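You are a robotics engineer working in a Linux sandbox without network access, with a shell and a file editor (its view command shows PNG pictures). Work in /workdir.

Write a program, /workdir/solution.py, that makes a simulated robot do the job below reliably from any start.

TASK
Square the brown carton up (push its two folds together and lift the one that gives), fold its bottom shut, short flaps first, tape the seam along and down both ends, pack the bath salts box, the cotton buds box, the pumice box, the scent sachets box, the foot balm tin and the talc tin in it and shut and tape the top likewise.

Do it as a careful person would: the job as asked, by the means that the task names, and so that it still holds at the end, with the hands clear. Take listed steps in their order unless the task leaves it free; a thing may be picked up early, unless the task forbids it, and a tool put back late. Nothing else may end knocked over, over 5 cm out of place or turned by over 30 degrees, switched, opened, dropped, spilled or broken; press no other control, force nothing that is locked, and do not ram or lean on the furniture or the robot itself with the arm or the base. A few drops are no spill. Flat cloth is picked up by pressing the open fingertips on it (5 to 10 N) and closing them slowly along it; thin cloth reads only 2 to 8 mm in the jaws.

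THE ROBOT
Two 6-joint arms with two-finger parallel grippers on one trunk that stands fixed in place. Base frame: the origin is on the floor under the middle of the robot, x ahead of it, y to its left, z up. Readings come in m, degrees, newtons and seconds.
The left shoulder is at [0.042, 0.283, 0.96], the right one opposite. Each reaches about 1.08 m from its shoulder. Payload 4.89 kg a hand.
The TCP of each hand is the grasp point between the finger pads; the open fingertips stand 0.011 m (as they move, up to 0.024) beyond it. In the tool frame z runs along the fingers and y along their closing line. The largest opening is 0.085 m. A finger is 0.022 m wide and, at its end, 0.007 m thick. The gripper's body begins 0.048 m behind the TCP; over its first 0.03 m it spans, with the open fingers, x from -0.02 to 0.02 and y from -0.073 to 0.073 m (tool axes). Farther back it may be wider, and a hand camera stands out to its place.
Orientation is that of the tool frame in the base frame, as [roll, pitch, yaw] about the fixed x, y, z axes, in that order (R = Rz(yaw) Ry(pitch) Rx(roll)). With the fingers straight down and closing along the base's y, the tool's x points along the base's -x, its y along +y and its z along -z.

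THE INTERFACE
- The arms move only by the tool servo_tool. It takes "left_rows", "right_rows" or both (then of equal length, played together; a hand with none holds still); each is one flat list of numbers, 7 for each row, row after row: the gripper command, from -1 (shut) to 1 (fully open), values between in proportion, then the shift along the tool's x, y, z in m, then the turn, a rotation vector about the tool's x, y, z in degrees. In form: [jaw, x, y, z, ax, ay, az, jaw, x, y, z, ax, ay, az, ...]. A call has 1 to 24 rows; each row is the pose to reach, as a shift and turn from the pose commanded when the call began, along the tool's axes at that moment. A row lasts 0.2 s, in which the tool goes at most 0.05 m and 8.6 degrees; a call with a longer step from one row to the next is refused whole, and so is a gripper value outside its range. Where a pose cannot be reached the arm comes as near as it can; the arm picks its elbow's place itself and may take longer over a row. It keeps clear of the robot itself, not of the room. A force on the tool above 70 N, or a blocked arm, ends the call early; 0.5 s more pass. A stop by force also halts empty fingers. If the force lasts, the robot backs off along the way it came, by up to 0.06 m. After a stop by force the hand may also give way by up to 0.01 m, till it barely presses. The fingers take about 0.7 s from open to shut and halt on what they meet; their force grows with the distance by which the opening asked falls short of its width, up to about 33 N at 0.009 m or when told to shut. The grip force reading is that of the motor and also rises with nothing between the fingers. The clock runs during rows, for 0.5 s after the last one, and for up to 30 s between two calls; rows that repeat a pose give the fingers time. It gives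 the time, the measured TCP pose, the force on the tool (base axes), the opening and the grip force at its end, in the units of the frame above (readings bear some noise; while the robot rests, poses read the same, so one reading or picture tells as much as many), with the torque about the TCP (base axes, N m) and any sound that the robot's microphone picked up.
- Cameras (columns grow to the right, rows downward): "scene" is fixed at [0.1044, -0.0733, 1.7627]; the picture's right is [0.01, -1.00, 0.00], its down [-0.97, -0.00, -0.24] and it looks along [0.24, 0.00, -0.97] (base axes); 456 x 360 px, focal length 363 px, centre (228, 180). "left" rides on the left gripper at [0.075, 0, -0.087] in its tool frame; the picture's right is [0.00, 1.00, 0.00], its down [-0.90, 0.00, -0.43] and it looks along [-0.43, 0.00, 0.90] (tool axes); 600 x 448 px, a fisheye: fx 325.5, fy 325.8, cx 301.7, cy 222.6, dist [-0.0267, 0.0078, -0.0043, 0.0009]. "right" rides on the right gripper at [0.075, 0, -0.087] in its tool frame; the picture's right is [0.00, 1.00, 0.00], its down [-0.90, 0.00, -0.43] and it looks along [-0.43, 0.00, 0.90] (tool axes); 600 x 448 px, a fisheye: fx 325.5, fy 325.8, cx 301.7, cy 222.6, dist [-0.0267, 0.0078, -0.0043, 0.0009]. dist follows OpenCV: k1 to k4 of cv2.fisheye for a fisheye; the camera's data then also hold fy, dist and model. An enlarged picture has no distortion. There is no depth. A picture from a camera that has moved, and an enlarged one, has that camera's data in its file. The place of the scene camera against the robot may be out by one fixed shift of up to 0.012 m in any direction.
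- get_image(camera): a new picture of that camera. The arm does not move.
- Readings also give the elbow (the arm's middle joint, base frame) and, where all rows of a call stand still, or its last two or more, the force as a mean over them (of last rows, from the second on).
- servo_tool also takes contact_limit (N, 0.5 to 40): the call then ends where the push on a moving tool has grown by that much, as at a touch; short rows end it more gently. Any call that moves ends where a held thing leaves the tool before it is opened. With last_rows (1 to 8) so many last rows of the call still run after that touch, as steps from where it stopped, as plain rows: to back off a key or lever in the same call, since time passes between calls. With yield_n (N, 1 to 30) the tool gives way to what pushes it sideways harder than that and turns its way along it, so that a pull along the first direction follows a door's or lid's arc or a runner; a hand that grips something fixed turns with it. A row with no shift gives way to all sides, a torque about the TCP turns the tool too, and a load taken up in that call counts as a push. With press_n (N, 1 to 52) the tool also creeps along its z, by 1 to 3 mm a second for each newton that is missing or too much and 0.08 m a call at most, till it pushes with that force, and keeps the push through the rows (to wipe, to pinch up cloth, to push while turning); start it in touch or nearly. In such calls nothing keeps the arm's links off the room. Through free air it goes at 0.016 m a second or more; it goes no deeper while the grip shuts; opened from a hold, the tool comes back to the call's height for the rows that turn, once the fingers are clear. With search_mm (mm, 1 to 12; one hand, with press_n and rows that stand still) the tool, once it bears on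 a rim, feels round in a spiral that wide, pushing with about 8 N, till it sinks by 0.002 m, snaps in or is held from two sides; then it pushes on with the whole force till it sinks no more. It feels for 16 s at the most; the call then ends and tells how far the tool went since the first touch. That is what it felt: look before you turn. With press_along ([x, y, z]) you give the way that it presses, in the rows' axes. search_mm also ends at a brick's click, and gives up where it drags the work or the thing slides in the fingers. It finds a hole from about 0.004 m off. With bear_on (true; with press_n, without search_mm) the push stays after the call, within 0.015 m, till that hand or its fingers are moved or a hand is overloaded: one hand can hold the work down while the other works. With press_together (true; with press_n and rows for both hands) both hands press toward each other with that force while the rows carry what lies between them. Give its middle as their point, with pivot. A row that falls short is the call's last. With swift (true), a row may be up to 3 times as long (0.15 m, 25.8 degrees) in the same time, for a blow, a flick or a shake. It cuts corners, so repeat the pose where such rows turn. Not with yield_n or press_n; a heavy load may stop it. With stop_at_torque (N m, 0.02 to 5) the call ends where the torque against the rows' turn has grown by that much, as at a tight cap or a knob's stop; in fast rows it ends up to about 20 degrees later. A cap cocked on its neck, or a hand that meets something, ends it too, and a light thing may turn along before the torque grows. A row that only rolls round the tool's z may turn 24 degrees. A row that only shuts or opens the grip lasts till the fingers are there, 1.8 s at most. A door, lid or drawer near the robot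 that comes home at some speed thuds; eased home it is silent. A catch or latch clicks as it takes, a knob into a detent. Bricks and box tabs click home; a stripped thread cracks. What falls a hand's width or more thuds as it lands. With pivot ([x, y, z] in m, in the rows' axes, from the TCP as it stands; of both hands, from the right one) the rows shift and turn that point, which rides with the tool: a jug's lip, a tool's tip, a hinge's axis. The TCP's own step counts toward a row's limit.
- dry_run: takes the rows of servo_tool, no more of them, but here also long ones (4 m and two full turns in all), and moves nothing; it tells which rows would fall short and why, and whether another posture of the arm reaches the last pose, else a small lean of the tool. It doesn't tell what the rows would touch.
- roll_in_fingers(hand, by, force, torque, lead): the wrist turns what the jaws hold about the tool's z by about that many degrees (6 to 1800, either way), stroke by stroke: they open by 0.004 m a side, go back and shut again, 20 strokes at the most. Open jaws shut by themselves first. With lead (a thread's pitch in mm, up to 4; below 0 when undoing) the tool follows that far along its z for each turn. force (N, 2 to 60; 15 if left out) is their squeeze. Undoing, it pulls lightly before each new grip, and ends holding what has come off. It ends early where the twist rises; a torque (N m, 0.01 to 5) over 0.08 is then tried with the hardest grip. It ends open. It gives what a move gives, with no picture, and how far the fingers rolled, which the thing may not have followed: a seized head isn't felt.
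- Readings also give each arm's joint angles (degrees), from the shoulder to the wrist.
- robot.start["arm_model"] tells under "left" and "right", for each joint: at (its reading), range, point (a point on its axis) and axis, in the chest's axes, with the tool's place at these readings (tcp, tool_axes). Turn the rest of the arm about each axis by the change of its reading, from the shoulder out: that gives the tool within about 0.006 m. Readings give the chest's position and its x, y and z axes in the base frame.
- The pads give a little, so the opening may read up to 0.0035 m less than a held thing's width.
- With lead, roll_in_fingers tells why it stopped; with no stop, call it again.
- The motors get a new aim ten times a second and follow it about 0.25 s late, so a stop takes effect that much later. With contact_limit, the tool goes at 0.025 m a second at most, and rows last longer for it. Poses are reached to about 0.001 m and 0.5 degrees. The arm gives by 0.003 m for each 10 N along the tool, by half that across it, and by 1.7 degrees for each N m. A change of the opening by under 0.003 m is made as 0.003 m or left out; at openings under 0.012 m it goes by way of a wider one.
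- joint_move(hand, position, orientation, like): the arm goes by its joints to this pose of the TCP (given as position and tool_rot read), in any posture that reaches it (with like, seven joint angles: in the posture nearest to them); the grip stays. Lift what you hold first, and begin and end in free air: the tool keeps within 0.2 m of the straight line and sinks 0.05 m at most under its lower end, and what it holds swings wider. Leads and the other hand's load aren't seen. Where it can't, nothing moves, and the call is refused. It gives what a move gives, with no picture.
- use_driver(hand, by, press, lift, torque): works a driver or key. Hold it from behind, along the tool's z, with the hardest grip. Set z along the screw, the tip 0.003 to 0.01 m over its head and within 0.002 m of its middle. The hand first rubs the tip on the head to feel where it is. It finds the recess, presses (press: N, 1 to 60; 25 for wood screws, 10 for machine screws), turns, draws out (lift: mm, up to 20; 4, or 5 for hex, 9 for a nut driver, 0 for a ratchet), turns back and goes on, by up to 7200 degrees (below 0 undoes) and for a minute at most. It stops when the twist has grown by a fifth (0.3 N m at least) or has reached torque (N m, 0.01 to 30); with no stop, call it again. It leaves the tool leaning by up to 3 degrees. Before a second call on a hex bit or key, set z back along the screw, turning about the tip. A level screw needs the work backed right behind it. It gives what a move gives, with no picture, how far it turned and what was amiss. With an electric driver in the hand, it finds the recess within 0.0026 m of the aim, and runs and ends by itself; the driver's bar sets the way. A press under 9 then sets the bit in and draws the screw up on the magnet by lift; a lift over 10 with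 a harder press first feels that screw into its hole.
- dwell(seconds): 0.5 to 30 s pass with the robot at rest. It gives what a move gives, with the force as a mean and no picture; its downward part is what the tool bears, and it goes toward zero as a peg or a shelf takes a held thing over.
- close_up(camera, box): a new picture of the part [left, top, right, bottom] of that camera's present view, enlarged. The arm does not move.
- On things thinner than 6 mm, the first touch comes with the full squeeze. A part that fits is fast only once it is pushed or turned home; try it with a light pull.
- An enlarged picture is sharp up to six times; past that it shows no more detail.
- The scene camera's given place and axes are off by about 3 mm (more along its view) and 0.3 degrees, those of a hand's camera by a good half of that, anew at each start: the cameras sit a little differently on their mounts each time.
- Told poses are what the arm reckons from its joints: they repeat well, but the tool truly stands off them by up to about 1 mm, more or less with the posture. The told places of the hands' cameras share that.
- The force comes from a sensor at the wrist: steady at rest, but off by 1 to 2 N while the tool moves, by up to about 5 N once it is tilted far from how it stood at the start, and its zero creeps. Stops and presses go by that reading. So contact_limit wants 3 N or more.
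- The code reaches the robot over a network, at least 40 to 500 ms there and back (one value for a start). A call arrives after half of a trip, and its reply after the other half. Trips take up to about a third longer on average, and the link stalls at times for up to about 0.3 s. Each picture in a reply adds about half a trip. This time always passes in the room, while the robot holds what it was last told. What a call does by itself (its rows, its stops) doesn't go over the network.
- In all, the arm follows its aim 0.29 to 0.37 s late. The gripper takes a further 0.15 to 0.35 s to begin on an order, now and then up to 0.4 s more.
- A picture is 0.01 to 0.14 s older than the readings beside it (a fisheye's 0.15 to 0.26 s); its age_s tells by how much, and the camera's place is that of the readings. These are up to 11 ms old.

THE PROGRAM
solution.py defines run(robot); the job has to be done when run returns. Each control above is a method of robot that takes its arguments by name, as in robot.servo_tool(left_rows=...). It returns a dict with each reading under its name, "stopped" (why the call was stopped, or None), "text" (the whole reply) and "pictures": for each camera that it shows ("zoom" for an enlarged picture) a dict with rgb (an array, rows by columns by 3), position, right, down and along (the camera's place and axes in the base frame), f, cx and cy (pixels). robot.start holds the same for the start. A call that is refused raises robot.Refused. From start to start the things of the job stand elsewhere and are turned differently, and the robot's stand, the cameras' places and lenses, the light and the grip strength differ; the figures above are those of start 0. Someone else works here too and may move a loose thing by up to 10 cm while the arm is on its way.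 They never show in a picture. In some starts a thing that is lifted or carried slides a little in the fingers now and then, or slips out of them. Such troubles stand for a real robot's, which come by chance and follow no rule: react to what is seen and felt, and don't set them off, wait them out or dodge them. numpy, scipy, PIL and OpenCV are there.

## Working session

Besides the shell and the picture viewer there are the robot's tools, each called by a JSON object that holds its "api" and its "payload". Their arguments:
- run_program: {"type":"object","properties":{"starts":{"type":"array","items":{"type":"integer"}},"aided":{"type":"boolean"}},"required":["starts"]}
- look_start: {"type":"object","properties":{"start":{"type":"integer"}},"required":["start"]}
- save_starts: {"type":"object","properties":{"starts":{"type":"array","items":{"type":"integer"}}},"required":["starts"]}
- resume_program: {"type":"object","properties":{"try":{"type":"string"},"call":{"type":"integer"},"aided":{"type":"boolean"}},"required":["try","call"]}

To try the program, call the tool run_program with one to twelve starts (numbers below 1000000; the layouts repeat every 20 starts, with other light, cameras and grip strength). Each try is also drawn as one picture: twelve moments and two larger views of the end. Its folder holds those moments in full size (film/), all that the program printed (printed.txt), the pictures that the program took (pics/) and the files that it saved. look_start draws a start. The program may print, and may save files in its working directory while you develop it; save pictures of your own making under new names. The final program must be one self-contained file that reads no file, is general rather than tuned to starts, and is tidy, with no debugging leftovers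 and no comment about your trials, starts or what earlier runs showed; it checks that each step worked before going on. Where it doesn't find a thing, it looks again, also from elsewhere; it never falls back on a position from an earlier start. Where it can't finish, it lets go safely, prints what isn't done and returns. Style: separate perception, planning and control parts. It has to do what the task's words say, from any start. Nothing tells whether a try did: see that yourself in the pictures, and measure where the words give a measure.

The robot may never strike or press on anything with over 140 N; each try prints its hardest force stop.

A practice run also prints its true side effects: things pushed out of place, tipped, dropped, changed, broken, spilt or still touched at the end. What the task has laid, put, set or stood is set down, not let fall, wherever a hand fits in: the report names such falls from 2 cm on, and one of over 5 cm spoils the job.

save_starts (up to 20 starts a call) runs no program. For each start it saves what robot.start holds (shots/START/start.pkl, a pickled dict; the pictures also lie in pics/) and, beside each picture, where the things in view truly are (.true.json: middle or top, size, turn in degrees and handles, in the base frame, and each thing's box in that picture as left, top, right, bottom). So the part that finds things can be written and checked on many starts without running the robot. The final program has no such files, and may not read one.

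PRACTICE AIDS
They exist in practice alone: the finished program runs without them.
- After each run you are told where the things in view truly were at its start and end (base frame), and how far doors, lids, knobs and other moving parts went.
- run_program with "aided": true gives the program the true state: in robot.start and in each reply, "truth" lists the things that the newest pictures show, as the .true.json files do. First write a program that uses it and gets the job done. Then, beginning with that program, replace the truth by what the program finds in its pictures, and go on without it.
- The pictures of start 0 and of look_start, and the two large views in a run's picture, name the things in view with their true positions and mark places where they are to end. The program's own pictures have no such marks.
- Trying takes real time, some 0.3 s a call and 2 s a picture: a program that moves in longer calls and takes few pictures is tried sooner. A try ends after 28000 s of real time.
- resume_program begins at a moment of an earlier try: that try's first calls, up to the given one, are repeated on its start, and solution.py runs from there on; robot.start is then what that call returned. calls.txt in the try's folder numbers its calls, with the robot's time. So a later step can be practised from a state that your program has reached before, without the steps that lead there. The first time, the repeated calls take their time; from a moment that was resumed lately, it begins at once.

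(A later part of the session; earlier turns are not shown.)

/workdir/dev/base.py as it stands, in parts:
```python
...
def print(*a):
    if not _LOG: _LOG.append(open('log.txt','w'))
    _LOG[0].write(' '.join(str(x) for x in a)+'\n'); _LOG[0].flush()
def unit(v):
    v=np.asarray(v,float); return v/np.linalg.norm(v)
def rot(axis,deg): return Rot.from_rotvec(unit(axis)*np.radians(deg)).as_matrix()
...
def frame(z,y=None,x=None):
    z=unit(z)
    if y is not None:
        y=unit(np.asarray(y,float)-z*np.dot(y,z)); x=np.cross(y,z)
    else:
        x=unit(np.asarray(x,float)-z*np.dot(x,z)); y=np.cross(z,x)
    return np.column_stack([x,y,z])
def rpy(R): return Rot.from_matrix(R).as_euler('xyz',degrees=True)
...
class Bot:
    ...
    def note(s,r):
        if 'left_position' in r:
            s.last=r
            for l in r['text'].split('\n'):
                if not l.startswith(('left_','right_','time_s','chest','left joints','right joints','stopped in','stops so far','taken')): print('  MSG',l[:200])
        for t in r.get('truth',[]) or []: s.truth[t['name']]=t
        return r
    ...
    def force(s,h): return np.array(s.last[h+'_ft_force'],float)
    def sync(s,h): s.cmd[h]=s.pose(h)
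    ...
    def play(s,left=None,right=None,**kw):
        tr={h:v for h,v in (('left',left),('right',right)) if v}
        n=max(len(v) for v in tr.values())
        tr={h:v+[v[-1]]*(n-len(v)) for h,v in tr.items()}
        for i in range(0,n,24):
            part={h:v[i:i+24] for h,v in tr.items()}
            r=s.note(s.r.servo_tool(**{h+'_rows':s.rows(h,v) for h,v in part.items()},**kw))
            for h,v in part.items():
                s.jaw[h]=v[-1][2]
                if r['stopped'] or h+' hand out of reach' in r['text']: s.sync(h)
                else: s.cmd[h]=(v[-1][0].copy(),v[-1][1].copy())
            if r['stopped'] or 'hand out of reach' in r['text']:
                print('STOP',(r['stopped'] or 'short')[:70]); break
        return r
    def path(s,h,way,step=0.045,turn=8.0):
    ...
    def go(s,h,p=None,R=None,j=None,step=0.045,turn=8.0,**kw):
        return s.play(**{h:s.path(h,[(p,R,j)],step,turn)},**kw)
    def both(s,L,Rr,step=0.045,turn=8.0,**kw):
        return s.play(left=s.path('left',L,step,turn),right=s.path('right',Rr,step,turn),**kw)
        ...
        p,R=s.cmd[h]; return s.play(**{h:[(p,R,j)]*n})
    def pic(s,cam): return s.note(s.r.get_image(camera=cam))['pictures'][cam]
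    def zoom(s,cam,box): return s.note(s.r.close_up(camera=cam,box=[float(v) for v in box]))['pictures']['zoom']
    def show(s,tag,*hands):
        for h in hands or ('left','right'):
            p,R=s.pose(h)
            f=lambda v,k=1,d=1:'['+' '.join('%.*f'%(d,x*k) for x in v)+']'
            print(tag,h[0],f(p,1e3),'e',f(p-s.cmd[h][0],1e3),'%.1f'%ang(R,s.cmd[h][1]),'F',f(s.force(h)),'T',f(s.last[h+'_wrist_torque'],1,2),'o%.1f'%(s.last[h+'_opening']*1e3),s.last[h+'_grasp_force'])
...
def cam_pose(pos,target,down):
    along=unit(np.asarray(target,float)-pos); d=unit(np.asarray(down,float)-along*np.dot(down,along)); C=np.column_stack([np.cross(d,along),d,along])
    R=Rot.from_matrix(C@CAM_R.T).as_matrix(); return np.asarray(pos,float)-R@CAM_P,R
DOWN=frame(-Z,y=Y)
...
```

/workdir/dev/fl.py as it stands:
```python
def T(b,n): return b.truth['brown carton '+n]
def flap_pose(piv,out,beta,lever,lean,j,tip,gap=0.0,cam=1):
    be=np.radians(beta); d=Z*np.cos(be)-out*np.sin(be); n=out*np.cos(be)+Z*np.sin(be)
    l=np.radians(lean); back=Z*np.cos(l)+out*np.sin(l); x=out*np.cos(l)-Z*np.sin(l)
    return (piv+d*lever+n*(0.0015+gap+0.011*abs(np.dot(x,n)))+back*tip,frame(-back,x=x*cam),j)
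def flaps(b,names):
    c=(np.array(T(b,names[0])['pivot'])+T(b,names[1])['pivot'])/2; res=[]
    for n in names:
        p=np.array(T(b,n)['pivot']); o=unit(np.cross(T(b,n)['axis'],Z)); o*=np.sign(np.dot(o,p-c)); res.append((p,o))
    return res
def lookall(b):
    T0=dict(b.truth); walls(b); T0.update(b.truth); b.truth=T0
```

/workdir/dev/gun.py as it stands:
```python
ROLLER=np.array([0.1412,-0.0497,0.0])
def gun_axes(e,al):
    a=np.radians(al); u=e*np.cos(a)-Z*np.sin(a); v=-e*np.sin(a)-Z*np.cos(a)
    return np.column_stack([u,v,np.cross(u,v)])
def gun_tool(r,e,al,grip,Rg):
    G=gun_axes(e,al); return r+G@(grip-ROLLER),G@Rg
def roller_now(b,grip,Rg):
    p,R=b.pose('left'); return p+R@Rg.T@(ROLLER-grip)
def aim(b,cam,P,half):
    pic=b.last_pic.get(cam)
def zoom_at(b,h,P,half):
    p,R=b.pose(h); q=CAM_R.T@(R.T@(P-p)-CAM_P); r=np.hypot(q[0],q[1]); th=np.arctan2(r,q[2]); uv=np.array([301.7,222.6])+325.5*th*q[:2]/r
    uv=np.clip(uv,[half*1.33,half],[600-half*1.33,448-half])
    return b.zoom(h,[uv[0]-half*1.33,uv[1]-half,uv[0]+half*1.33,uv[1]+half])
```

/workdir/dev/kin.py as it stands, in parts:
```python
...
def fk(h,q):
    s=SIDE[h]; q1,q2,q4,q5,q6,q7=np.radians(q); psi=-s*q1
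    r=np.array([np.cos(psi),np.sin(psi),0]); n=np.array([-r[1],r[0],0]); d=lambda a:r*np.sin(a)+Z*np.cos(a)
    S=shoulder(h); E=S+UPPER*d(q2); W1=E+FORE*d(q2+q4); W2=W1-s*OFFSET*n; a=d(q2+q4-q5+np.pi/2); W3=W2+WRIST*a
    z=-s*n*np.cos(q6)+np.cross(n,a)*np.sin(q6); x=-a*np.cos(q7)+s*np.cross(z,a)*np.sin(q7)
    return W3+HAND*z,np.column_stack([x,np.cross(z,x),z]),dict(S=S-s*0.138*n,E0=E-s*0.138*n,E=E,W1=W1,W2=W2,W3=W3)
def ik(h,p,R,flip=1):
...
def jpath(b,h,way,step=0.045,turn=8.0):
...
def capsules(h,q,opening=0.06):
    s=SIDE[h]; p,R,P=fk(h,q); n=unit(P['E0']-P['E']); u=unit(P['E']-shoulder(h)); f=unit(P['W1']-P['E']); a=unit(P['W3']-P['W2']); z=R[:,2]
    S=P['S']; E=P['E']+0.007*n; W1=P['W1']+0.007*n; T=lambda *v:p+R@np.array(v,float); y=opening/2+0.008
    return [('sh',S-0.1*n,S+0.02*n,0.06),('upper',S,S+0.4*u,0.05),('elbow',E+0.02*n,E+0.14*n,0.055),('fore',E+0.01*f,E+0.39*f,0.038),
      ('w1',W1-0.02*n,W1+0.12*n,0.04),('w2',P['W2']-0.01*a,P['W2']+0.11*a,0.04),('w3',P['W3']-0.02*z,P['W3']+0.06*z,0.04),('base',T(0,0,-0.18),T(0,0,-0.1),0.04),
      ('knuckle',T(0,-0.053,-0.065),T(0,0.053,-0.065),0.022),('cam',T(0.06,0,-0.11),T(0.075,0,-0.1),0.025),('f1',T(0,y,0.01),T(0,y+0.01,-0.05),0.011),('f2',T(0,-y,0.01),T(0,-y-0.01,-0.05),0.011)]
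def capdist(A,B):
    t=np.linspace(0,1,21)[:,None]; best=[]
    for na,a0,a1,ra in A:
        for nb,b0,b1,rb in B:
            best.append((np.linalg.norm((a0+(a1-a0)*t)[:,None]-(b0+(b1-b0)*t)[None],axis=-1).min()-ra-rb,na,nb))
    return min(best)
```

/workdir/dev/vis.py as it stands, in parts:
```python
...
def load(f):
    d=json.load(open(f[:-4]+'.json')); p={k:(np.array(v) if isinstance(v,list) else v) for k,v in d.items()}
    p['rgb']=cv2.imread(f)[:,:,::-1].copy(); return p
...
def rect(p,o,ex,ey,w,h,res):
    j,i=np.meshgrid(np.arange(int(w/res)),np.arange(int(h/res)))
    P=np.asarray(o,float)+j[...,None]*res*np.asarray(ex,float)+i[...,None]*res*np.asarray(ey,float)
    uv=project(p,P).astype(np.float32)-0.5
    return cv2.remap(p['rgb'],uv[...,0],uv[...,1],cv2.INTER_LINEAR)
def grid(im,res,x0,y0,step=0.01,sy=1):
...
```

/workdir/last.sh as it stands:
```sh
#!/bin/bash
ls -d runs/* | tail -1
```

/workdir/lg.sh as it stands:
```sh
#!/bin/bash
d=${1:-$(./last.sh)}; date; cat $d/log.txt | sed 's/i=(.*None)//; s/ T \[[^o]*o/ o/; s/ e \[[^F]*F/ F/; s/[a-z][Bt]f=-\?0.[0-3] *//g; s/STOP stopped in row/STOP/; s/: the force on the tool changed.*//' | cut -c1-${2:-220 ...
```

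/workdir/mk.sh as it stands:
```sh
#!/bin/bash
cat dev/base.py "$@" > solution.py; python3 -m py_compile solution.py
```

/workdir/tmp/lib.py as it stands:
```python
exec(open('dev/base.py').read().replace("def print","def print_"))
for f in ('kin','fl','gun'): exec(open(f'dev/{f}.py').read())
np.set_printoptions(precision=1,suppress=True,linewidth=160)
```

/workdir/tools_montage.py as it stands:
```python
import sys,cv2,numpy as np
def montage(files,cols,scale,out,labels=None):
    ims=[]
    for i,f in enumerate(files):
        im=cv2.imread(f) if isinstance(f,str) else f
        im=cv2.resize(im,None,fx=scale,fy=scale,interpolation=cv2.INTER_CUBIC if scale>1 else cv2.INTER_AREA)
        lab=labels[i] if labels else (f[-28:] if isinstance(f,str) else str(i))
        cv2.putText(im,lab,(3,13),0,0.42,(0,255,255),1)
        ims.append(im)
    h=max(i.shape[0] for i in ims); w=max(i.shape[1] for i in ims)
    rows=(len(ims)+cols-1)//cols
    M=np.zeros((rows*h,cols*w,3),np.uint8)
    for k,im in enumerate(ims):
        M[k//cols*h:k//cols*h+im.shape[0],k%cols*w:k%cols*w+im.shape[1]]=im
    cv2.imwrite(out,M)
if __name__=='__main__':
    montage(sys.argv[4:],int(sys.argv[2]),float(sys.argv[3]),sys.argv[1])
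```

View /workdir/tmp/m.png

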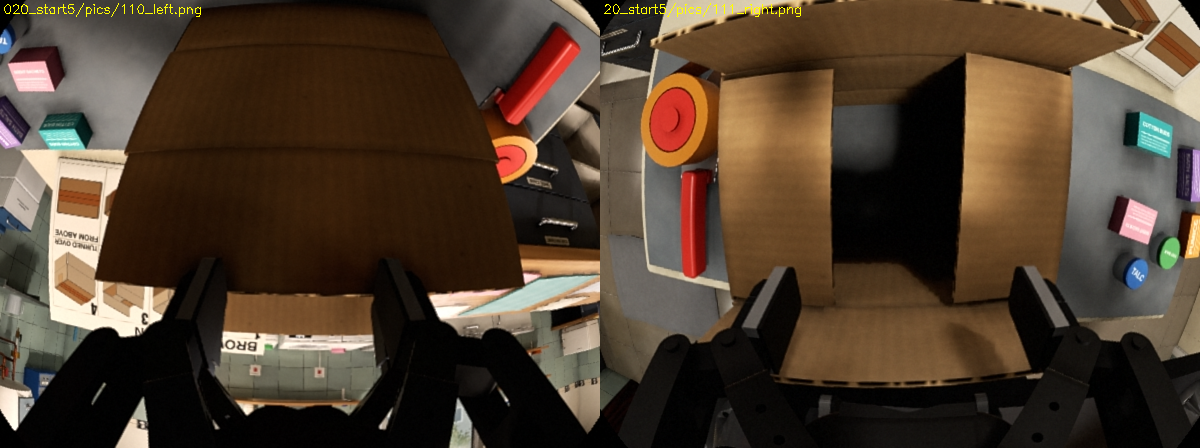

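```bash
cd /workdir
cat > dev/e9.py <<'EOF'
def sz(b,P,half):
    pic=b.r.start['pictures'].get('scene') or b.pic('scene'); q=np.array([pic['right'],pic['down'],pic['along']])@(P-pic['position']); uv=np.array([pic['cx'],pic['cy']])+pic['f']*q[:2]/q[2]
    return b.zoom('scene',[uv[0]-half*1.27,uv[1]-half,uv[0]+half*1.27,uv[1]+half])
def run(robot):
    b=Bot(robot)
    c=np.array([0.3995,0.2585,0.925]); e=rot(Z,-82.5)@X; w=np.cross(Z,e)
    def A(be,out=0,j=-1,lam=60):
        r=np.radians(be); d=Z*np.cos(r)+w*np.sin(r); n=-w*np.cos(r)+Z*np.sin(r); l=np.radians(lam); back=-e*np.sin(l)+d*np.cos(l)
        return (c-w*0.075+n*0.0015+d*0.061-0.103*e+back*out,frame(-back,x=-e*np.cos(l)-d*np.sin(l)),j)
    RR=frame(-Z,x=e); jb=-0.06
    def B(be,gap=0,up=0,s=-0.01):
        r=np.radians(be); d=Z*np.cos(r)-w*np.sin(r); n=w*np.cos(r)+Z*np.sin(r)
        return (c+w*0.075+d*0.055+n*(0.003+gap)-0.02*w+(0.0215+up)*Z+s*e,RR,jb)
    RH=frame(-Z,x=-w); H=lambda z:(c+0.022*w+z*Z+Z*0.011,RH,1.0)
    b.both([(b.cmd['left'][0]+0.06*Z,)],[(b.cmd['right'][0]+0.04*Z,)])
    l=A(0,0.08,0)
    b.play(right=jpath(b,'right',[H(0.1)]),left=jpath(b,'left',[(l[0]+0.03*Z,l[1],0),l])); b.show('swung')
    b.both([A(0,0,0)],[H(0.03)],step=0.02); b.note(robot.dwell(seconds=0.5)); f0=[b.force('left'),b.force('right')]
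    def rep(t): b.note(robot.dwell(seconds=0.5)); print(t,b.force('left')-f0[0],b.last['left_wrist_torque'],b.force('right')-f0[1],b.last['left_opening']); lookall(b)
    b.go('right',*H(-0.007),step=0.01); b.grip('left',-1); rep('hold')
    b.play(left=[A(x) for x in range(5,41,5)]); rep(40)
    b.play(left=[A(x) for x in range(45,71,5)]); rep(70)
    b.go('right',*H(0.1),step=0.02); rep('up')
    b.play(right=jpath(b,'right',[B(0,0.015,0.04)])); b.go('right',*B(0,0.015)); b.go('right',*B(0),step=0.006); rep('B')
    b.play(right=[B(x) for x in range(5,41,5)]); rep(40)
    b.play(right=[B(x) for x in range(45,71,5)]); rep(70)
    b.grip('left',-0.7); b.go('left',*A(70,0.07,-0.7),step=0.02); rep('out')
    b.play(right=[B(x) for x in (75,80,85,88)]); rep(88)
    b.play(right=[B(90)]); rep(90); b.show('hold','right')
    # outline of the hand
    p=np.array([0.42,0.42,1.2]); zt=unit([-0.3,-1,0])
    b.go('left',b.cmd['left'][0]+0.2*Z)
    for R,j in ((frame(zt,x=np.cross(zt,Z)),-1),(frame(zt,x=Z),-1),(frame(zt,x=Z),0.0),(frame(zt,x=Z),1)):
        b.play(left=jpath(b,'left',[(p,R,j)])); b.grip('left',j); b.show('outline','left'); print(rpy(R)); b.pic('scene')
    g=np.array([0.458,0.516,0.777]); G=rot(Z,-2)
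    grip=np.array([-0.055,-0.0165,0.0]); Rg=DOWN
    p=g+G@grip; R=G@Rg
    b.play(left=jpath(b,'left',[(np.array([p[0],p[1],1.08]),R,0.3)]))
    b.play(left=b.path('left',[(p+0.1*Z,R,0.3),(p,R,0.3)])); b.show('at')
    b.grip('left',-1); b.show('grip','left')
    b.go('left',p+0.03*Z,step=0.015); b.go('left',p+0.3*Z+0.05*Y)
    b.play(left=jpath(b,'left',[gun_tool(c-0.2*e+0.0*Z,e,60,grip,Rg),gun_tool(c-0.15*e-0.04*Z,e,60,grip,Rg)])); b.show('ready','left'); lookall(b)
EOF
sed -i "s/      ('knuckle',/      ('block',T(-0.04,0,-0.098),T(0,0,-0.098),0.022),('knuckle',/" dev/kin.py
./mk.sh dev/kin.py dev/fl.py dev/gun.py dev/e9.py
cat > tmp/a.py <<'EOF'
exec(open('tmp/lib.py').read())
src=open('dev/e9.py').read().split('\n'); i=[k for k,l in enumerate(src) if l.startswith('    c=np.array([0.3995')][0]; k=[k for k,l in enumerate(src) if l.startswith('    b.both([(b.cmd')][0]
exec('\n'.join(l[4:] for l in src[i:k]))
for l,r in [(A(0,.08),H(.1)),(A(0),H(-.007)),(A(40),H(-.007)),(A(70),H(.1)),(A(70),B(0)),(A(70),B(70))]:
    ql,qr=ik('left',*l[:2]),ik('right',*r[:2]); print(ql,qr,capdist(capsules('left',ql,0),capsules('right',qr)))
zt=unit([-0.3,-1,0])
for R in (frame(zt,x=np.cross(zt,Z)),frame(zt,x=Z)): print(ik('left',np.array([0.42,0.42,1.2]),R))
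EOF
python3 tmp/a.py
```

```text
[ -70.8  -22.3  130.4   51.1   67.1 -165.9] [52.1 39.  52.8 91.8 90.  44.6] (np.float64(0.11367468206451423), 'upper', 'cam')
[ -62.5  -27.3  139.6   57.5   60.2 -160.7] [ 52.1  41.6  64.2 105.8  90.   44.6] (np.float64(0.06734054313298643), 'f1', 'knuckle')
[ -45.4   -1.9  127.7   61.8   60.9 -122.6] [ 52.1  41.6  64.2 105.8  90.   44.6] (np.float64(0.042924877288539935), 'f1', 'knuckle')
[ -40.6   15.4  120.8   57.4   62.  -102.2] [52.1 39.  52.8 91.8 90.  44.6] (np.float64(0.0817291543705909), 'f2', 'f1')
[ -40.6   15.4  120.8   57.4   62.  -102.2] [ 50.8  44.5  48.4  92.9  90.  -46.7] (np.float64(0.08130073556685401), 'f2', 'f1')
[ -40.6   15.4  120.8   57.4   62.  -102.2] [ 53.6  39.9  61.2 101.1  90.  -43.9] (np.float64(0.06287158552155614), 'f2', 'f1')
[-44.3  11.5  89.7  11.2  61.  -90. ]
[-44.3  11.5  89.7  11.2  61.    0. ]
```

{"api": "resume_program", "payload": {"try": "014_start5", "call": 70, "aided": true}}

```text
start 5: the program ran to its end; ended at 177 s after 58 calls; force stops 0; side effects: gift carton back bottom is still touched; gift carton front bottom is still touched; tape gun is still touched; picture: runs/021_start5/film.png
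truly, at the start (base frame, m): brown carton middle [0.444, 0.254, 0.75], turned -90.0 degrees; bath salts box middle [0.525, -0.189, 0.766], turned -170.0 degrees; brown carton inside top [0.4, 0.255, 0.826], turned -90.0 degrees; cotton buds box middle [0.557, -0.069, 0.764], turned -90.0 degrees; pumice box middle [0.43, -0.219, 0.762], turned 6.0 degrees; scent sachets box middle [0.437, -0.064, 0.763], turned 82.0 degrees; foot balm tin middle [0.399, -0.153, 0.763], turned 80.0 degrees; talc tin middle [0.367, -0.079, 0.767], turned -113.0 degrees; red tape gun middle [0.458, 0.516, 0.777], turned -2.0 degrees; brown carton left top flap middle [0.53, 0.289, 0.756], turned to 0.0 degrees (shut 90.0, open 0.0); brown carton front top flap middle [0.533, 0.254, 0.75], turned to 0.0 degrees (shut 90.0, open 0.0); brown carton right top flap middle [0.528, 0.069, 0.752], turned to -0.0 degrees (shut 90.0, open 0.0); carton leaflet middle [0.771, 0.047, 0.873], turned -97.0 degrees; brown carton left wall middle [0.445, 0.29, 0.756], turned to 2.0 degrees (shut 90.0, open 0.0); brown carton right wall middle [0.443, 0.069, 0.752], turned to 2.0 degrees (shut 90.0, open 0.0); brown carton back top flap middle [0.532, 0.104, 0.759], turned to 0.0 degrees (shut 90.0, open 0.0)
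truly, at the end (base frame, m): brown carton middle [0.318, 0.239, 0.874], turned -84.0 degrees; bath salts box middle [0.525, -0.189, 0.766], turned -170.0 degrees; brown carton inside top [0.394, 0.246, 0.919], turned -84.0 degrees; cotton buds box middle [0.557, -0.07, 0.764], turned -90.0 degrees; pumice box middle [0.43, -0.22, 0.762], turned 6.0 degrees; scent sachets box middle [0.437, -0.064, 0.763], turned 82.0 degrees; foot balm tin middle [0.399, -0.153, 0.763], turned 80.0 degrees; talc tin middle [0.367, -0.079, 0.767], turned -113.0 degrees; brown carton back bottom flap middle [0.436, 0.246, 0.941], turned to 66.0 degrees (shut 90.0, open 0.0); brown carton front bottom flap middle [0.354, 0.242, 0.938], turned to 70.2 degrees (shut 90.0, open 0.0); brown carton left bottom flap middle [0.386, 0.317, 0.922], turned to 89.0 degrees (shut 90.0, open 0.0); red tape gun middle [0.365, 0.521, 0.981], turned -82.0 degrees; brown carton right bottom flap middle [0.403, 0.171, 0.922], turned to 88.9 degrees (shut 90.0, open 0.0); brown carton back wall middle [0.471, 0.249, 0.874], turned to 91.8 degrees (shut 90.0, open 0.0); brown carton left wall middle [0.384, 0.355, 0.874], turned to 88.2 degrees (shut 90.0, open 0.0); brown carton right wall middle [0.405, 0.132, 0.874], turned to 88.2 degrees (shut 90.0, open 0.0)
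truly, parts that move: brown carton left top flap turns from 90 (shut) to 0 (open) degrees: 0 at the start, 0 to 0 on the way, 0 at the end; brown carton front top flap turns from 90 (shut) to 0 (open) degrees: 0 at the start, 0 to 2.7 on the way, 2.3 at the end; brown carton right top flap turns from 90 (shut) to 0 (open) degrees: -0 at the start, -0 to -0 on the way, -0 at the end; brown carton left wall turns from 90 (shut) to 0 (open) degrees: 2 at the start, 2 to 89.2 on the way, 88.2 at the end; brown carton right wall turns from 90 (shut) to 0 (open) degrees: 2 at the start, 2 to 89.1 on the way, 88.2 at the end; brown carton back top flap turns from 90 (shut) to 0 (open) degrees: 0 at the start, 0 to 11.6 on the way, 0.2 at the end; brown carton right bottom flap turns from 90 (shut) to 0 (open) degrees: 79.7 at the start, 79.7 to 88.9 on the way, 88.9 at the end; brown carton left bottom flap turns from 90 (shut) to 0 (open) degrees: 82.6 at the start, 82.6 to 89 on the way, 89 at the end
```

```bash
cd /workdir; ./lg.sh
```

```text
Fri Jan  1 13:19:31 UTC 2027
swung l [300.9 419.7 1026.1] F [-1.0 1.1 -0.5] o42.3 0.1
swung r [421.0 262.0 1036.0] F [0.0 0.1 0.3] o85.1 0.1
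  MSG left hand out of reach, approached as far as the arm can: row 3 (row 3: the arm would meet the robot's body; short by 0.004 m and 0.0 degrees)
STOP short
hold [ 0.1 -0.1  0. ] [-0.13, -0.12, 0.03] [ 0.1 -0.4 -0.2] 0.0037
    C=([0.324, 0.251, 0.874], -83.0, 90) ktf=0.6 kw=92.2 lBf=82.6 lw=87.8 rBf=79.7 rw=87.8
40 [-0.9 12.8 40.1] [-0.59, -0.89, 0.16] [ 0.4  0.1 -0.3] 0.0085
    C=([0.333, 0.238, 0.874], -82.0, 90) ktf=8.4 kw=91.0 fBf=28.3  lBf=85.2 lw=89.0 rBf=82.1 rw=89.0
70 [0.3 3.6 5.2] [-0.19, -0.02, 0.36] [ 0.5 -0.3 -0.3] 0.0037
    C=([0.323, 0.233, 0.874], -82.0, 90) kw=91.1 fBf=70.0  lBf=88.8 lw=88.9 rBf=88.0 rw=88.9
up [0.2 3.1 4.8] [-0.17, -0.01, 0.35] [ 0.3 -0.1 -0.6] 0.0037
    C=([0.323, 0.233, 0.874], -82.0, 90) kw=91.1 fBf=70.0 ftf=1.8  lBf=88.8 lw=88.9 rBf=88.0 rw=88.9
B [0.2 2.5 4.5] [-0.13, 0.01, 0.32] [ 0.5 -0.3 -0.4] 0.0037
    C=([0.323, 0.232, 0.874], -82.0, 90) kw=91.1 fBf=70.1 ftf=1.8  lBf=88.8 lw=88.9 rBf=88.0 rw=88.9
40 [-3.1  1.3  3.2] [-0.14, 0.06, 0.11] [ 4.  -0.1  4.3] 0.0037
    C=([0.32, 0.232, 0.874], -83.0, 90) kBf=24.4 kw=90.9 fBf=70.2 ftf=2.7  lBf=88.7 lw=89.1 rBf=88.1 rw=89.1
70 [-1.6  1.3  3.4] [-0.11, 0.06, 0.12] [1.2 0.  5. ] 0.0037
    C=([0.321, 0.232, 0.874], -83.0, 90) kBf=49.1 kw=90.9 fBf=70.2  lBf=88.7 lw=89.1 rBf=88.1 rw=89.1
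out [-0.4  1.6 -1.2] [-0.2, 0.02, 0.29] [1.  0.6 4.2] 0.0129
    C=([0.319, 0.238, 0.874], -84.0, 90) kBf=49.2 kw=91.8 fBf=58.3  lBf=88.6 lw=88.2 rBf=88.3 rw=88.2
88 [-0.4  1.4 -1.1] [-0.18, 0.01, 0.29] [ 0.8 -1.3  9.3] 0.0129
    C=([0.318, 0.238, 0.874], -84.0, 90) kBf=63.7 kw=91.8 fBf=67.9  lBf=88.9 lw=88.2 rBf=88.8 rw=88.2
90 [-0.4  1.5 -1.2] [-0.2, 0.01, 0.29] [ 1.1 -1.5  9.5] 0.0129
    C=([0.318, 0.238, 0.874], -84.0, 90) kBf=65.5 kw=91.8 fBf=69.6  lBf=89.0 lw=88.2 rBf=88.9 rw=88.2
hold r [398.2 268.7 971.7] F [1.0 -1.0 10.5] o41.2 1.4
outline l [419.7 419.7 1199.7] F [-1.8 2.8 -2.6] o0.0 31.2
[-90.       0.     163.3008]
outline l [419.5 419.4 1200.1] F [-1.6 2.6 -2.2] o0.0 30.8
[ 73.3008 -90.       0.    ]
outline l [419.5 420.1 1200.4] F [-1.8 2.9 -2.5] o42.3 0.1
[ 73.3008 -90.       0.    ]
outline l [420.2 419.9 1199.8] F [-1.9 2.9 -2.1] o84.9 0.0
[ 73.3008 -90.       0.    ]
at l [401.5 502.0 777.0] F [-0.3 0.2 0.4] o55.9 0.1
at r [398.0 268.9 971.3] F [0.9 -0.5 9.5] o41.2 0.8
grip l [401.2 501.7 777.0] F [-1.4 -1.2 3.2] o22.1 37.7
ready l [363.4 533.5 1038.4] F [-0.8 4.6 -7.0] o22.1 37.5
    C=([0.318, 0.239, 0.874], -84.0, 90) kBf=66.0 kw=91.8 fBf=70.2  lBf=89.0 lw=88.2 rBf=88.9 rw=88.2
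```

```bash
cd /workdir; python3 - <<'EOF'
s=open('dev/base.py').read()
s=s.replace("if r['stopped'] or h+' hand out of reach' in r['text']: s.sync(h)","if r['stopped'] or 'hand out of reach' in r['text']: s.sync(h)")
open('dev/base.py','w').write(s)
EOF
cat > tmp/a.py <<'EOF'
exec(open('tmp/lib.py').read())
src=open('dev/e9.py').read().split('\n'); i=[k for k,l in enumerate(src) if l.startswith('    c=np.array([0.3995')][0]; k=[k for k,l in enumerate(src) if l.startswith('    b.both([(b.cmd')][0]
exec('\n'.join(l[4:] for l in src[i:k]))
for o in (0.08,0.06,0.04,0.02,0):
    q=ik('left',*A(0,o)[:2]); C=capsules('left',q,0.04); print(q,capdist(C[:2],C[4:]),fk('left',q)[2]['E']*1e3,fk('left',q)[2]['W2']*1e3)
import sys; sys.path.insert(0,'dev'); import vis,glob
fs=sorted(glob.glob('runs/021_start5/pics/*scene.png'))[-6:-2]; print(fs)
p=np.array([0.42,0.42,1.2]); zt=unit([-0.3,-1,0]); ims=[]
for f in fs:
    im=vis.rect(vis.load(f),p+zt*0.04+np.cross(zt,Z)*0.1,-zt,-np.cross(zt,Z),0.28,0.2,0.0005); ims.append(vis.grid(im,0.0005,-0.04,0.1,0.01,-1))
cv2.imwrite('tmp/m.png',np.vstack([np.hstack(ims[:2]),np.hstack(ims[2:])])[:,:,::-1])
EOF
python3 tmp/a.py
```

```text
[ -70.8  -22.3  130.4   51.1   67.1 -165.9] (np.float64(0.026571848607295705), 'sh', 'f2') [   7.   268.  1353.3] [ 255.9  575.8 1231. ]
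[ -69.   -23.7  132.8   52.4   65.6 -164.8] (np.float64(0.019019554865804308), 'sh', 'f2') [  -1.1  260.6 1349.2] [ 256.4  558.7 1220.6]
[ -67.1  -25.   135.1   54.    64.  -163.6] (np.float64(0.014427527455497326), 'sh', 'f2') [ -10.   254.6 1345.2] [ 256.6  541.5 1210.1]
[ -64.9  -26.2  137.4   55.6   62.2 -162.3] (np.float64(0.01312398212144254), 'sh', 'f2') [ -19.7  250.1 1341.3] [ 256.6  524.4 1199.5]
[ -62.5  -27.3  139.6   57.5   60.2 -160.7] (np.float64(0.011270272120743795), 'sh', 'knuckle') [ -29.9  247.4 1337.8] [ 256.2  507.3 1188.7]
['runs/021_start5/pics/130_scene.png', 'runs/021_start5/pics/134_scene.png', 'runs/021_start5/pics/137_scene.png', 'runs/021_start5/pics/140_scene.png']
```

View /workdir/tmp/m.png

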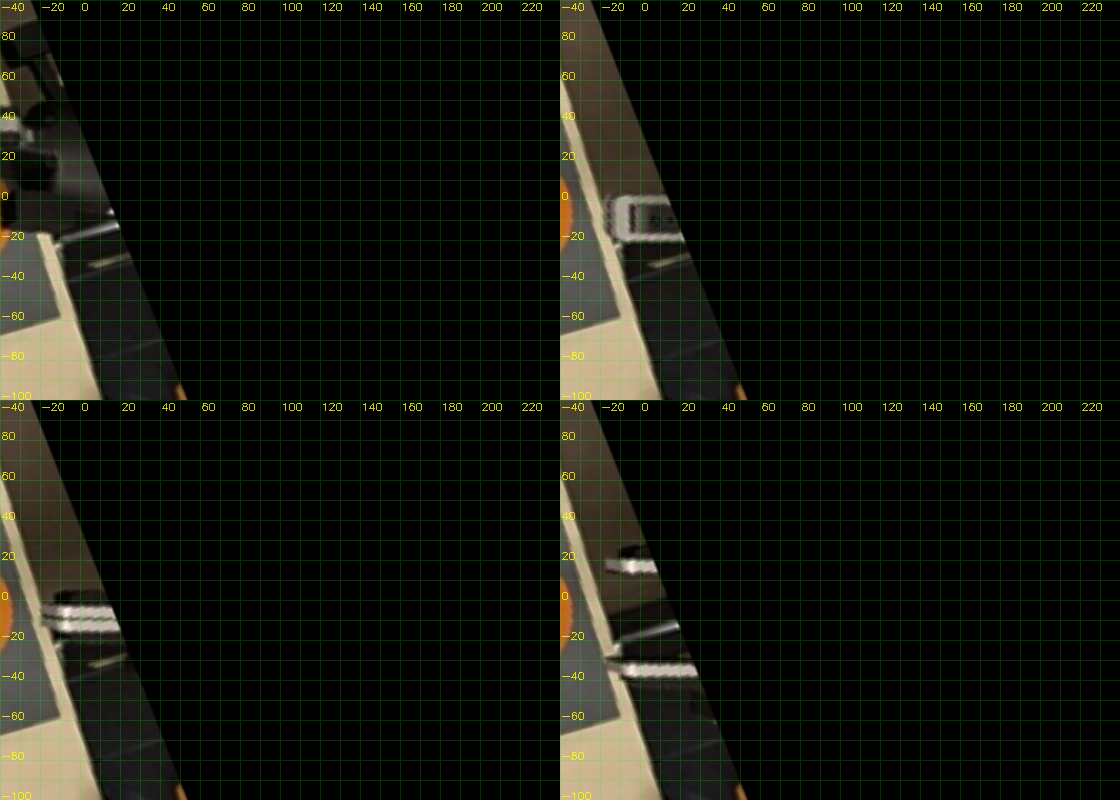

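```bash
cd /workdir; tail -1 runs/021_start5/calls.txt; cat > dev/e10.py <<'EOF'
def others(b):
    for k,v in b.truth.items():
        if not k.startswith('brown') and not k.endswith(('box','tin','leaflet')): print('   T',{a:x for a,x in v.items() if a not in('box','handles')})
def run(robot):
    b=Bot(robot)
    c=np.array([0.3945,0.244,0.925]); e=rot(Z,-84)@X; w=np.cross(Z,e)
    grip=np.array([-0.055,-0.0165,0.0]); Rg=DOWN
    b.go('right',b.cmd['right'][0]-0.03*Z,contact_limit=14); b.show('press','right'); lookall(b)
    f0=b.force('left')
    def rep(t):
        r=roller_now(b,grip,Rg)-c; print(t,'roller %.1f %.1f %.1f'%(r@e*1e3,r@w*1e3,r[2]*1e3),'F',np.round(np.array([e,w,Z])@(b.force('left')-f0),1),'R',np.round(np.array([e,w,Z])@b.force('right'),1),'o',b.last['left_opening'])
    G=lambda s,z,al:gun_tool(c+s*e+z*Z,e,al,grip,Rg)+(-1,)
    b.go('left',*G(-0.14,-0.045,60)); f0=b.force('left')
    b.go('left',*G(-0.11,-0.045,60),contact_limit=4); rep('touch'); s0=(roller_now(b,grip,Rg)-c)@e
    b.go('left',*G(s0+0.003,-0.045,60),step=0.001); rep('push'); lookall(b); others(b)
    s1=s0+0.003
    for z in (-0.03,-0.012,0.002):
        b.go('left',*G(s1,z,60),step=0.004); rep('up')
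    lookall(b); others(b)
    b.play(left=[G(s1+0.012-0.012*np.cos(a),0.002+0.011*np.sin(a),60) for a in np.radians(range(15,91,15))]); rep('corner')
    for s in (-0.09,-0.07):
        b.go('left',*G(s,0.013,60),step=0.004); rep('top')
    lookall(b); others(b)
    b.go('right',b.cmd['right'][0]+0.1*Z+0.03*e,step=0.02); lookall(b); rep('free')
    P=c-0.1*e
    b.play(right=jpath(b,'right',[cam_pose(c-0.17*w+0.02*e+0.1*Z,P,-Z)])); b.pic('right'); others(b); zoom_at(b,'right',P,100)
EOF
./mk.sh dev/kin.py dev/fl.py dev/gun.py dev/e10.py
cat > tmp/a.py <<'EOF'
exec(open('tmp/lib.py').read())
c=np.array([0.3945,0.244,0.925]); e=rot(Z,-84)@X; w=np.cross(Z,e);grip=np.array([-0.055,-0.0165,0.0]); Rg=DOWN
ql=ik('left',*gun_tool(c-0.07*e+0.013*Z,e,60,grip,Rg))
for pos in (c-0.17*w+0.02*e+0.1*Z,c-0.12*w+0.1*e+0.1*Z,c-0.12*w+0.1*e+0.05*Z):
  for d in (-Z,Z):
    p,R=cam_pose(pos,c-0.1*e,d); qr=ik('right',p,R); print((p-c)@np.array([e,w,Z]).T*1e3,qr,capdist(capsules('left',ql),capsules('right',qr)))
EOF
python3 tmp/a.py
```

```text
128 177.1 s get_image
[-29.9 -99.2  24.6] [  69.8   54.4  101.1  245.1  118.5 -179.8] (np.float64(0.0175915474246034), 'sh', 'knuckle')
[-45.2 -77.7  79.5] [ 64.5  26.3  95.6 158.6 104.4  18.5] (np.float64(0.021684364213604417), 'upper', 'knuckle')
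[ 23.  -73.8  28.3] [  51.2   51.5  114.5  258.2   76.2 -179.5] (np.float64(0.08466145963795707), 'sh', 'knuckle')
[  2.4 -61.5  84.4] [ 53.9  19.8 107.  167.6  82.7  -8.4] (np.float64(0.07076864229641056), 'upper', 'knuckle')
[ 12.6 -67.6  -3. ] [  51.8   63.2  103.9  270.8   77.1 -176.9] (np.float64(0.09107718856740801), 'sh', 'knuckle')
[  1.7 -61.   56.6] [ 53.2  25.2 113.5 190.6  80.7  -7.2] (np.float64(0.08169383856690371), 'upper', 'knuckle')
```

```bash
cd /workdir; sed -i 's/cam_pose(c-0.17\*w+0.02\*e+0.1\*Z,P,-Z)/cam_pose(c-0.12*w+0.1*e+0.1*Z,P,Z)/' dev/e10.py; grep -n cam_pose dev/e10.py; ./mk.sh dev/kin.py dev/fl.py dev/gun.py dev/e10.py
```

```text
26:    b.play(right=jpath(b,'right',[cam_pose(c-0.12*w+0.1*e+0.1*Z,P,Z)])); b.pic('right'); others(b); zoom_at(b,'right',P,100)
```

{"api": "resume_program", "payload": {"try": "021_start5", "call": 128, "aided": true}}

```text
start 5: the program ran to its end; ended at 201 s after 19 calls; force stops 0; side effects: tape gun is still touched; picture: runs/022_start5/film.png
truly, at the start (base frame, m): brown carton middle [0.444, 0.254, 0.75], turned -90.0 degrees; bath salts box middle [0.525, -0.189, 0.766], turned -170.0 degrees; brown carton inside top [0.4, 0.255, 0.826], turned -90.0 degrees; cotton buds box middle [0.557, -0.069, 0.764], turned -90.0 degrees; pumice box middle [0.43, -0.219, 0.762], turned 6.0 degrees; scent sachets box middle [0.437, -0.064, 0.763], turned 82.0 degrees; foot balm tin middle [0.399, -0.153, 0.763], turned 80.0 degrees; talc tin middle [0.367, -0.079, 0.767], turned -113.0 degrees; red tape gun middle [0.458, 0.516, 0.777], turned -2.0 degrees; brown carton left top flap middle [0.53, 0.289, 0.756], turned to 0.0 degrees (shut 90.0, open 0.0); brown carton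 front top flap middle [0.533, 0.254, 0.75], turned to 0.0 degrees (shut 90.0, open 0.0); brown carton right top flap middle [0.528, 0.069, 0.752], turned to -0.0 degrees (shut 90.0, open 0.0); carton leaflet middle [0.771, 0.047, 0.873], turned -97.0 degrees; brown carton left wall middle [0.445, 0.29, 0.756], turned to 2.0 degrees (shut 90.0, open 0.0); brown carton right wall middle [0.443, 0.069, 0.752], turned to 2.0 degrees (shut 90.0, open 0.0); brown carton back top flap middle [0.532, 0.104, 0.759], turned to 0.0 degrees (shut 90.0, open 0.0)
truly, at the end (base frame, m): brown carton middle [0.319, 0.236, 0.874], turned -84.0 degrees; bath salts box middle [0.525, -0.189, 0.766], turned -170.0 degrees; brown carton inside top [0.395, 0.244, 0.919], turned -84.0 degrees; cotton buds box middle [0.557, -0.07, 0.764], turned -90.0 degrees; pumice box middle [0.43, -0.22, 0.762], turned 6.0 degrees; scent sachets box middle [0.437, -0.064, 0.763], turned 82.0 degrees; foot balm tin middle [0.399, -0.153, 0.763], turned 80.0 degrees; talc tin middle [0.367, -0.079, 0.767], turned -113.0 degrees; red tape gun middle [0.376, 0.427, 1.035], turned -84.0 degrees; brown carton front bottom flap middle [0.357, 0.24, 0.925], turned to 89.8 degrees (shut 90.0, open 0.0); brown carton left bottom flap middle [0.387, 0.315, 0.921], turned to 89.7 degrees (shut 90.0, open 0.0); brown carton right bottom flap middle [0.404, 0.169, 0.921], turned to 89.7 degrees (shut 90.0, open 0.0); brown carton back bottom flap middle [0.434, 0.244, 0.926], turned to 89.3 degrees (shut 90.0, open 0.0); brown carton right wall middle [0.407, 0.131, 0.874], turned to 88.5 degrees (shut 90.0, open 0.0); brown carton left wall middle [0.385, 0.353, 0.874], turned to 88.5 degrees (shut 90.0,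 open 0.0); brown carton back wall middle [0.472, 0.248, 0.874], turned to 91.5 degrees (shut 90.0, open 0.0)
truly, parts that move: brown carton left top flap turns from 90 (shut) to 0 (open) degrees: 0 at the start, 0 to 0 on the way, 0 at the end; brown carton front top flap turns from 90 (shut) to 0 (open) degrees: 0 at the start, -8.6 to 2.7 on the way, 0.8 at the end; brown carton right top flap turns from 90 (shut) to 0 (open) degrees: -0 at the start, -0 to -0 on the way, -0 at the end; brown carton left wall turns from 90 (shut) to 0 (open) degrees: 2 at the start, 2 to 89.2 on the way, 88.5 at the end; brown carton right wall turns from 90 (shut) to 0 (open) degrees: 2 at the start, 2 to 89.1 on the way, 88.5 at the end; brown carton back top flap turns from 90 (shut) to 0 (open) degrees: 0 at the start, 0 to 11.6 on the way, 1 at the end; brown carton right bottom flap turns from 90 (shut) to 0 (open) degrees: 79.7 at the start, 79.7 to 90 on the way, 89.7 at the end; brown carton left bottom flap turns from 90 (shut) to 0 (open) degrees: 82.6 at the start, 82.6 to 90 on the way, 89.7 at the end
```

```bash
cd /workdir; ./lg.sh
```

```text
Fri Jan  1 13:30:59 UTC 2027
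press r [397.7 268.8 946.3] F [-0.9 0.4 19.0] o43.2 4.4
    C=([0.319, 0.239, 0.874], -84.0, 90) kBf=90.3 kw=91.9 fBf=90.3  lBf=90.0 lw=88.1 rBf=90.0 rw=88.1
  MSG heard: rip
STOP 1 (left hand)
touch roller -124.5 -1.8 -45.2 F [-0.  -0.1 -0.4] R [0.3 0.6 6.9] o 0.0221
push roller -124.2 -0.7 -46.4 F [-4.5 -0.   0.5] R [1.5 0.1 7.3] o 0.0221
    C=([0.319, 0.239, 0.874], -84.0, 90) kBf=87.7 kw=91.9 fBf=88.3  lBf=89.6 lw=88.1 rBf=89.6 rw=88.1
   T {'name': 'red tape gun', 'centre': [0.369, 0.481, 0.975], 'size': [0.307, 0.125, 0.058], 'yaw': -84.0, 'tilt': 90, 'foot_top_z': [0.811, 1.14]}
  MSG heard: rip
up roller -124.0 0.6 -31.1 F [-3.4 -0.2 -1.1] R [1.6 0.4 6.9] o 0.0221
  MSG heard: rip
up roller -122.9 0.7 -12.4 F [-2.7  0.2 -1.1] R [0.2 0.4 8.3] o 0.0221
up roller -122.3 0.2 2.0 F [-2.  -0.3  0. ] R [0.5 0.5 7.7] o 0.0221
    C=([0.319, 0.237, 0.874], -84.0, 90) kBf=88.1 kw=91.9 fBf=89.1  lBf=89.7 lw=88.1 rBf=89.6 rw=88.1
   T {'name': 'red tape gun', 'centre': [0.37, 0.48, 1.023], 'size': [0.307, 0.125, 0.058], 'yaw': -84.0, 'tilt': 90, 'foot_top_z': [0.858, 1.187]}
  MSG heard: rip
corner roller -107.9 -0.8 16.2 F [-2.9 -0.6  4.1] R [-0.4  0.2  6.4] o 0.0221
top roller -86.8 -0.2 16.6 F [-0.3 -0.6  2.8] R [-0.1  0.2  6.2] o 0.0221
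top roller -67.5 0.3 16.6 F [ 0.1 -0.4  2.8] R [-0.2  0.   6.2] o 0.0221
    C=([0.319, 0.236, 0.874], -84.0, 90) kBf=89.3 kw=91.5 fBf=90.1  lBf=89.8 lw=88.5 rBf=89.8 rw=88.5
   T {'name': 'red tape gun', 'centre': [0.376, 0.427, 1.035], 'size': [0.307, 0.125, 0.058], 'yaw': -84.0, 'tilt': 90, 'foot_top_z': [0.871, 1.199]}
    C=([0.319, 0.236, 0.874], -84.0, 90) kBf=89.3 ktf=1.0 kw=91.5 fBf=89.8  lBf=89.7 lw=88.5 rBf=89.7 rw=88.5
free roller -67.5 0.4 16.5 F [ 0.2 -0.5  2.3] R [-0.7  0.1  0.5] o 0.0221
   T {'name': 'red tape gun', 'centre': [0.376, 0.427, 1.035], 'size': [0.307, 0.125, 0.058], 'yaw': -84.0, 'tilt': 90, 'foot_top_z': [0.871, 1.199]}
```

```bash
cd /workdir; d=$(./last.sh); python3 tools_montage.py tmp/m.png 2 1.0 $(ls $d/pics/*right.png | tail -1) $(ls $d/pics/*zoom.png | tail -1) $(ls $d/pics/*scene.png | tail -1) $d/film/11*; tail -22 $d/calls.txt | tr '\n' ';'
```

```text
126 173.3 s servo_tool;127 177.0 s servo_tool;128 177.1 s get_image;129 179.2 s servo_tool;130 179.4 s get_image;131 180.5 s servo_tool;132 182.2 s servo_tool;133 183.7 s servo_tool;134 184.0 s get_image;135 185.7 s servo_tool;136 188.6 s servo_tool;137 190.2 s servo_tool;138 190.4 s get_image;139 192.5 s servo_tool;140 194.3 s servo_tool;141 196.1 s servo_tool;142 196.3 s get_image;143 198.4 s servo_tool;144 198.5 s get_image;145 200.8 s servo_tool;146 200.9 s get_image;147 201.2 s close_up;
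```

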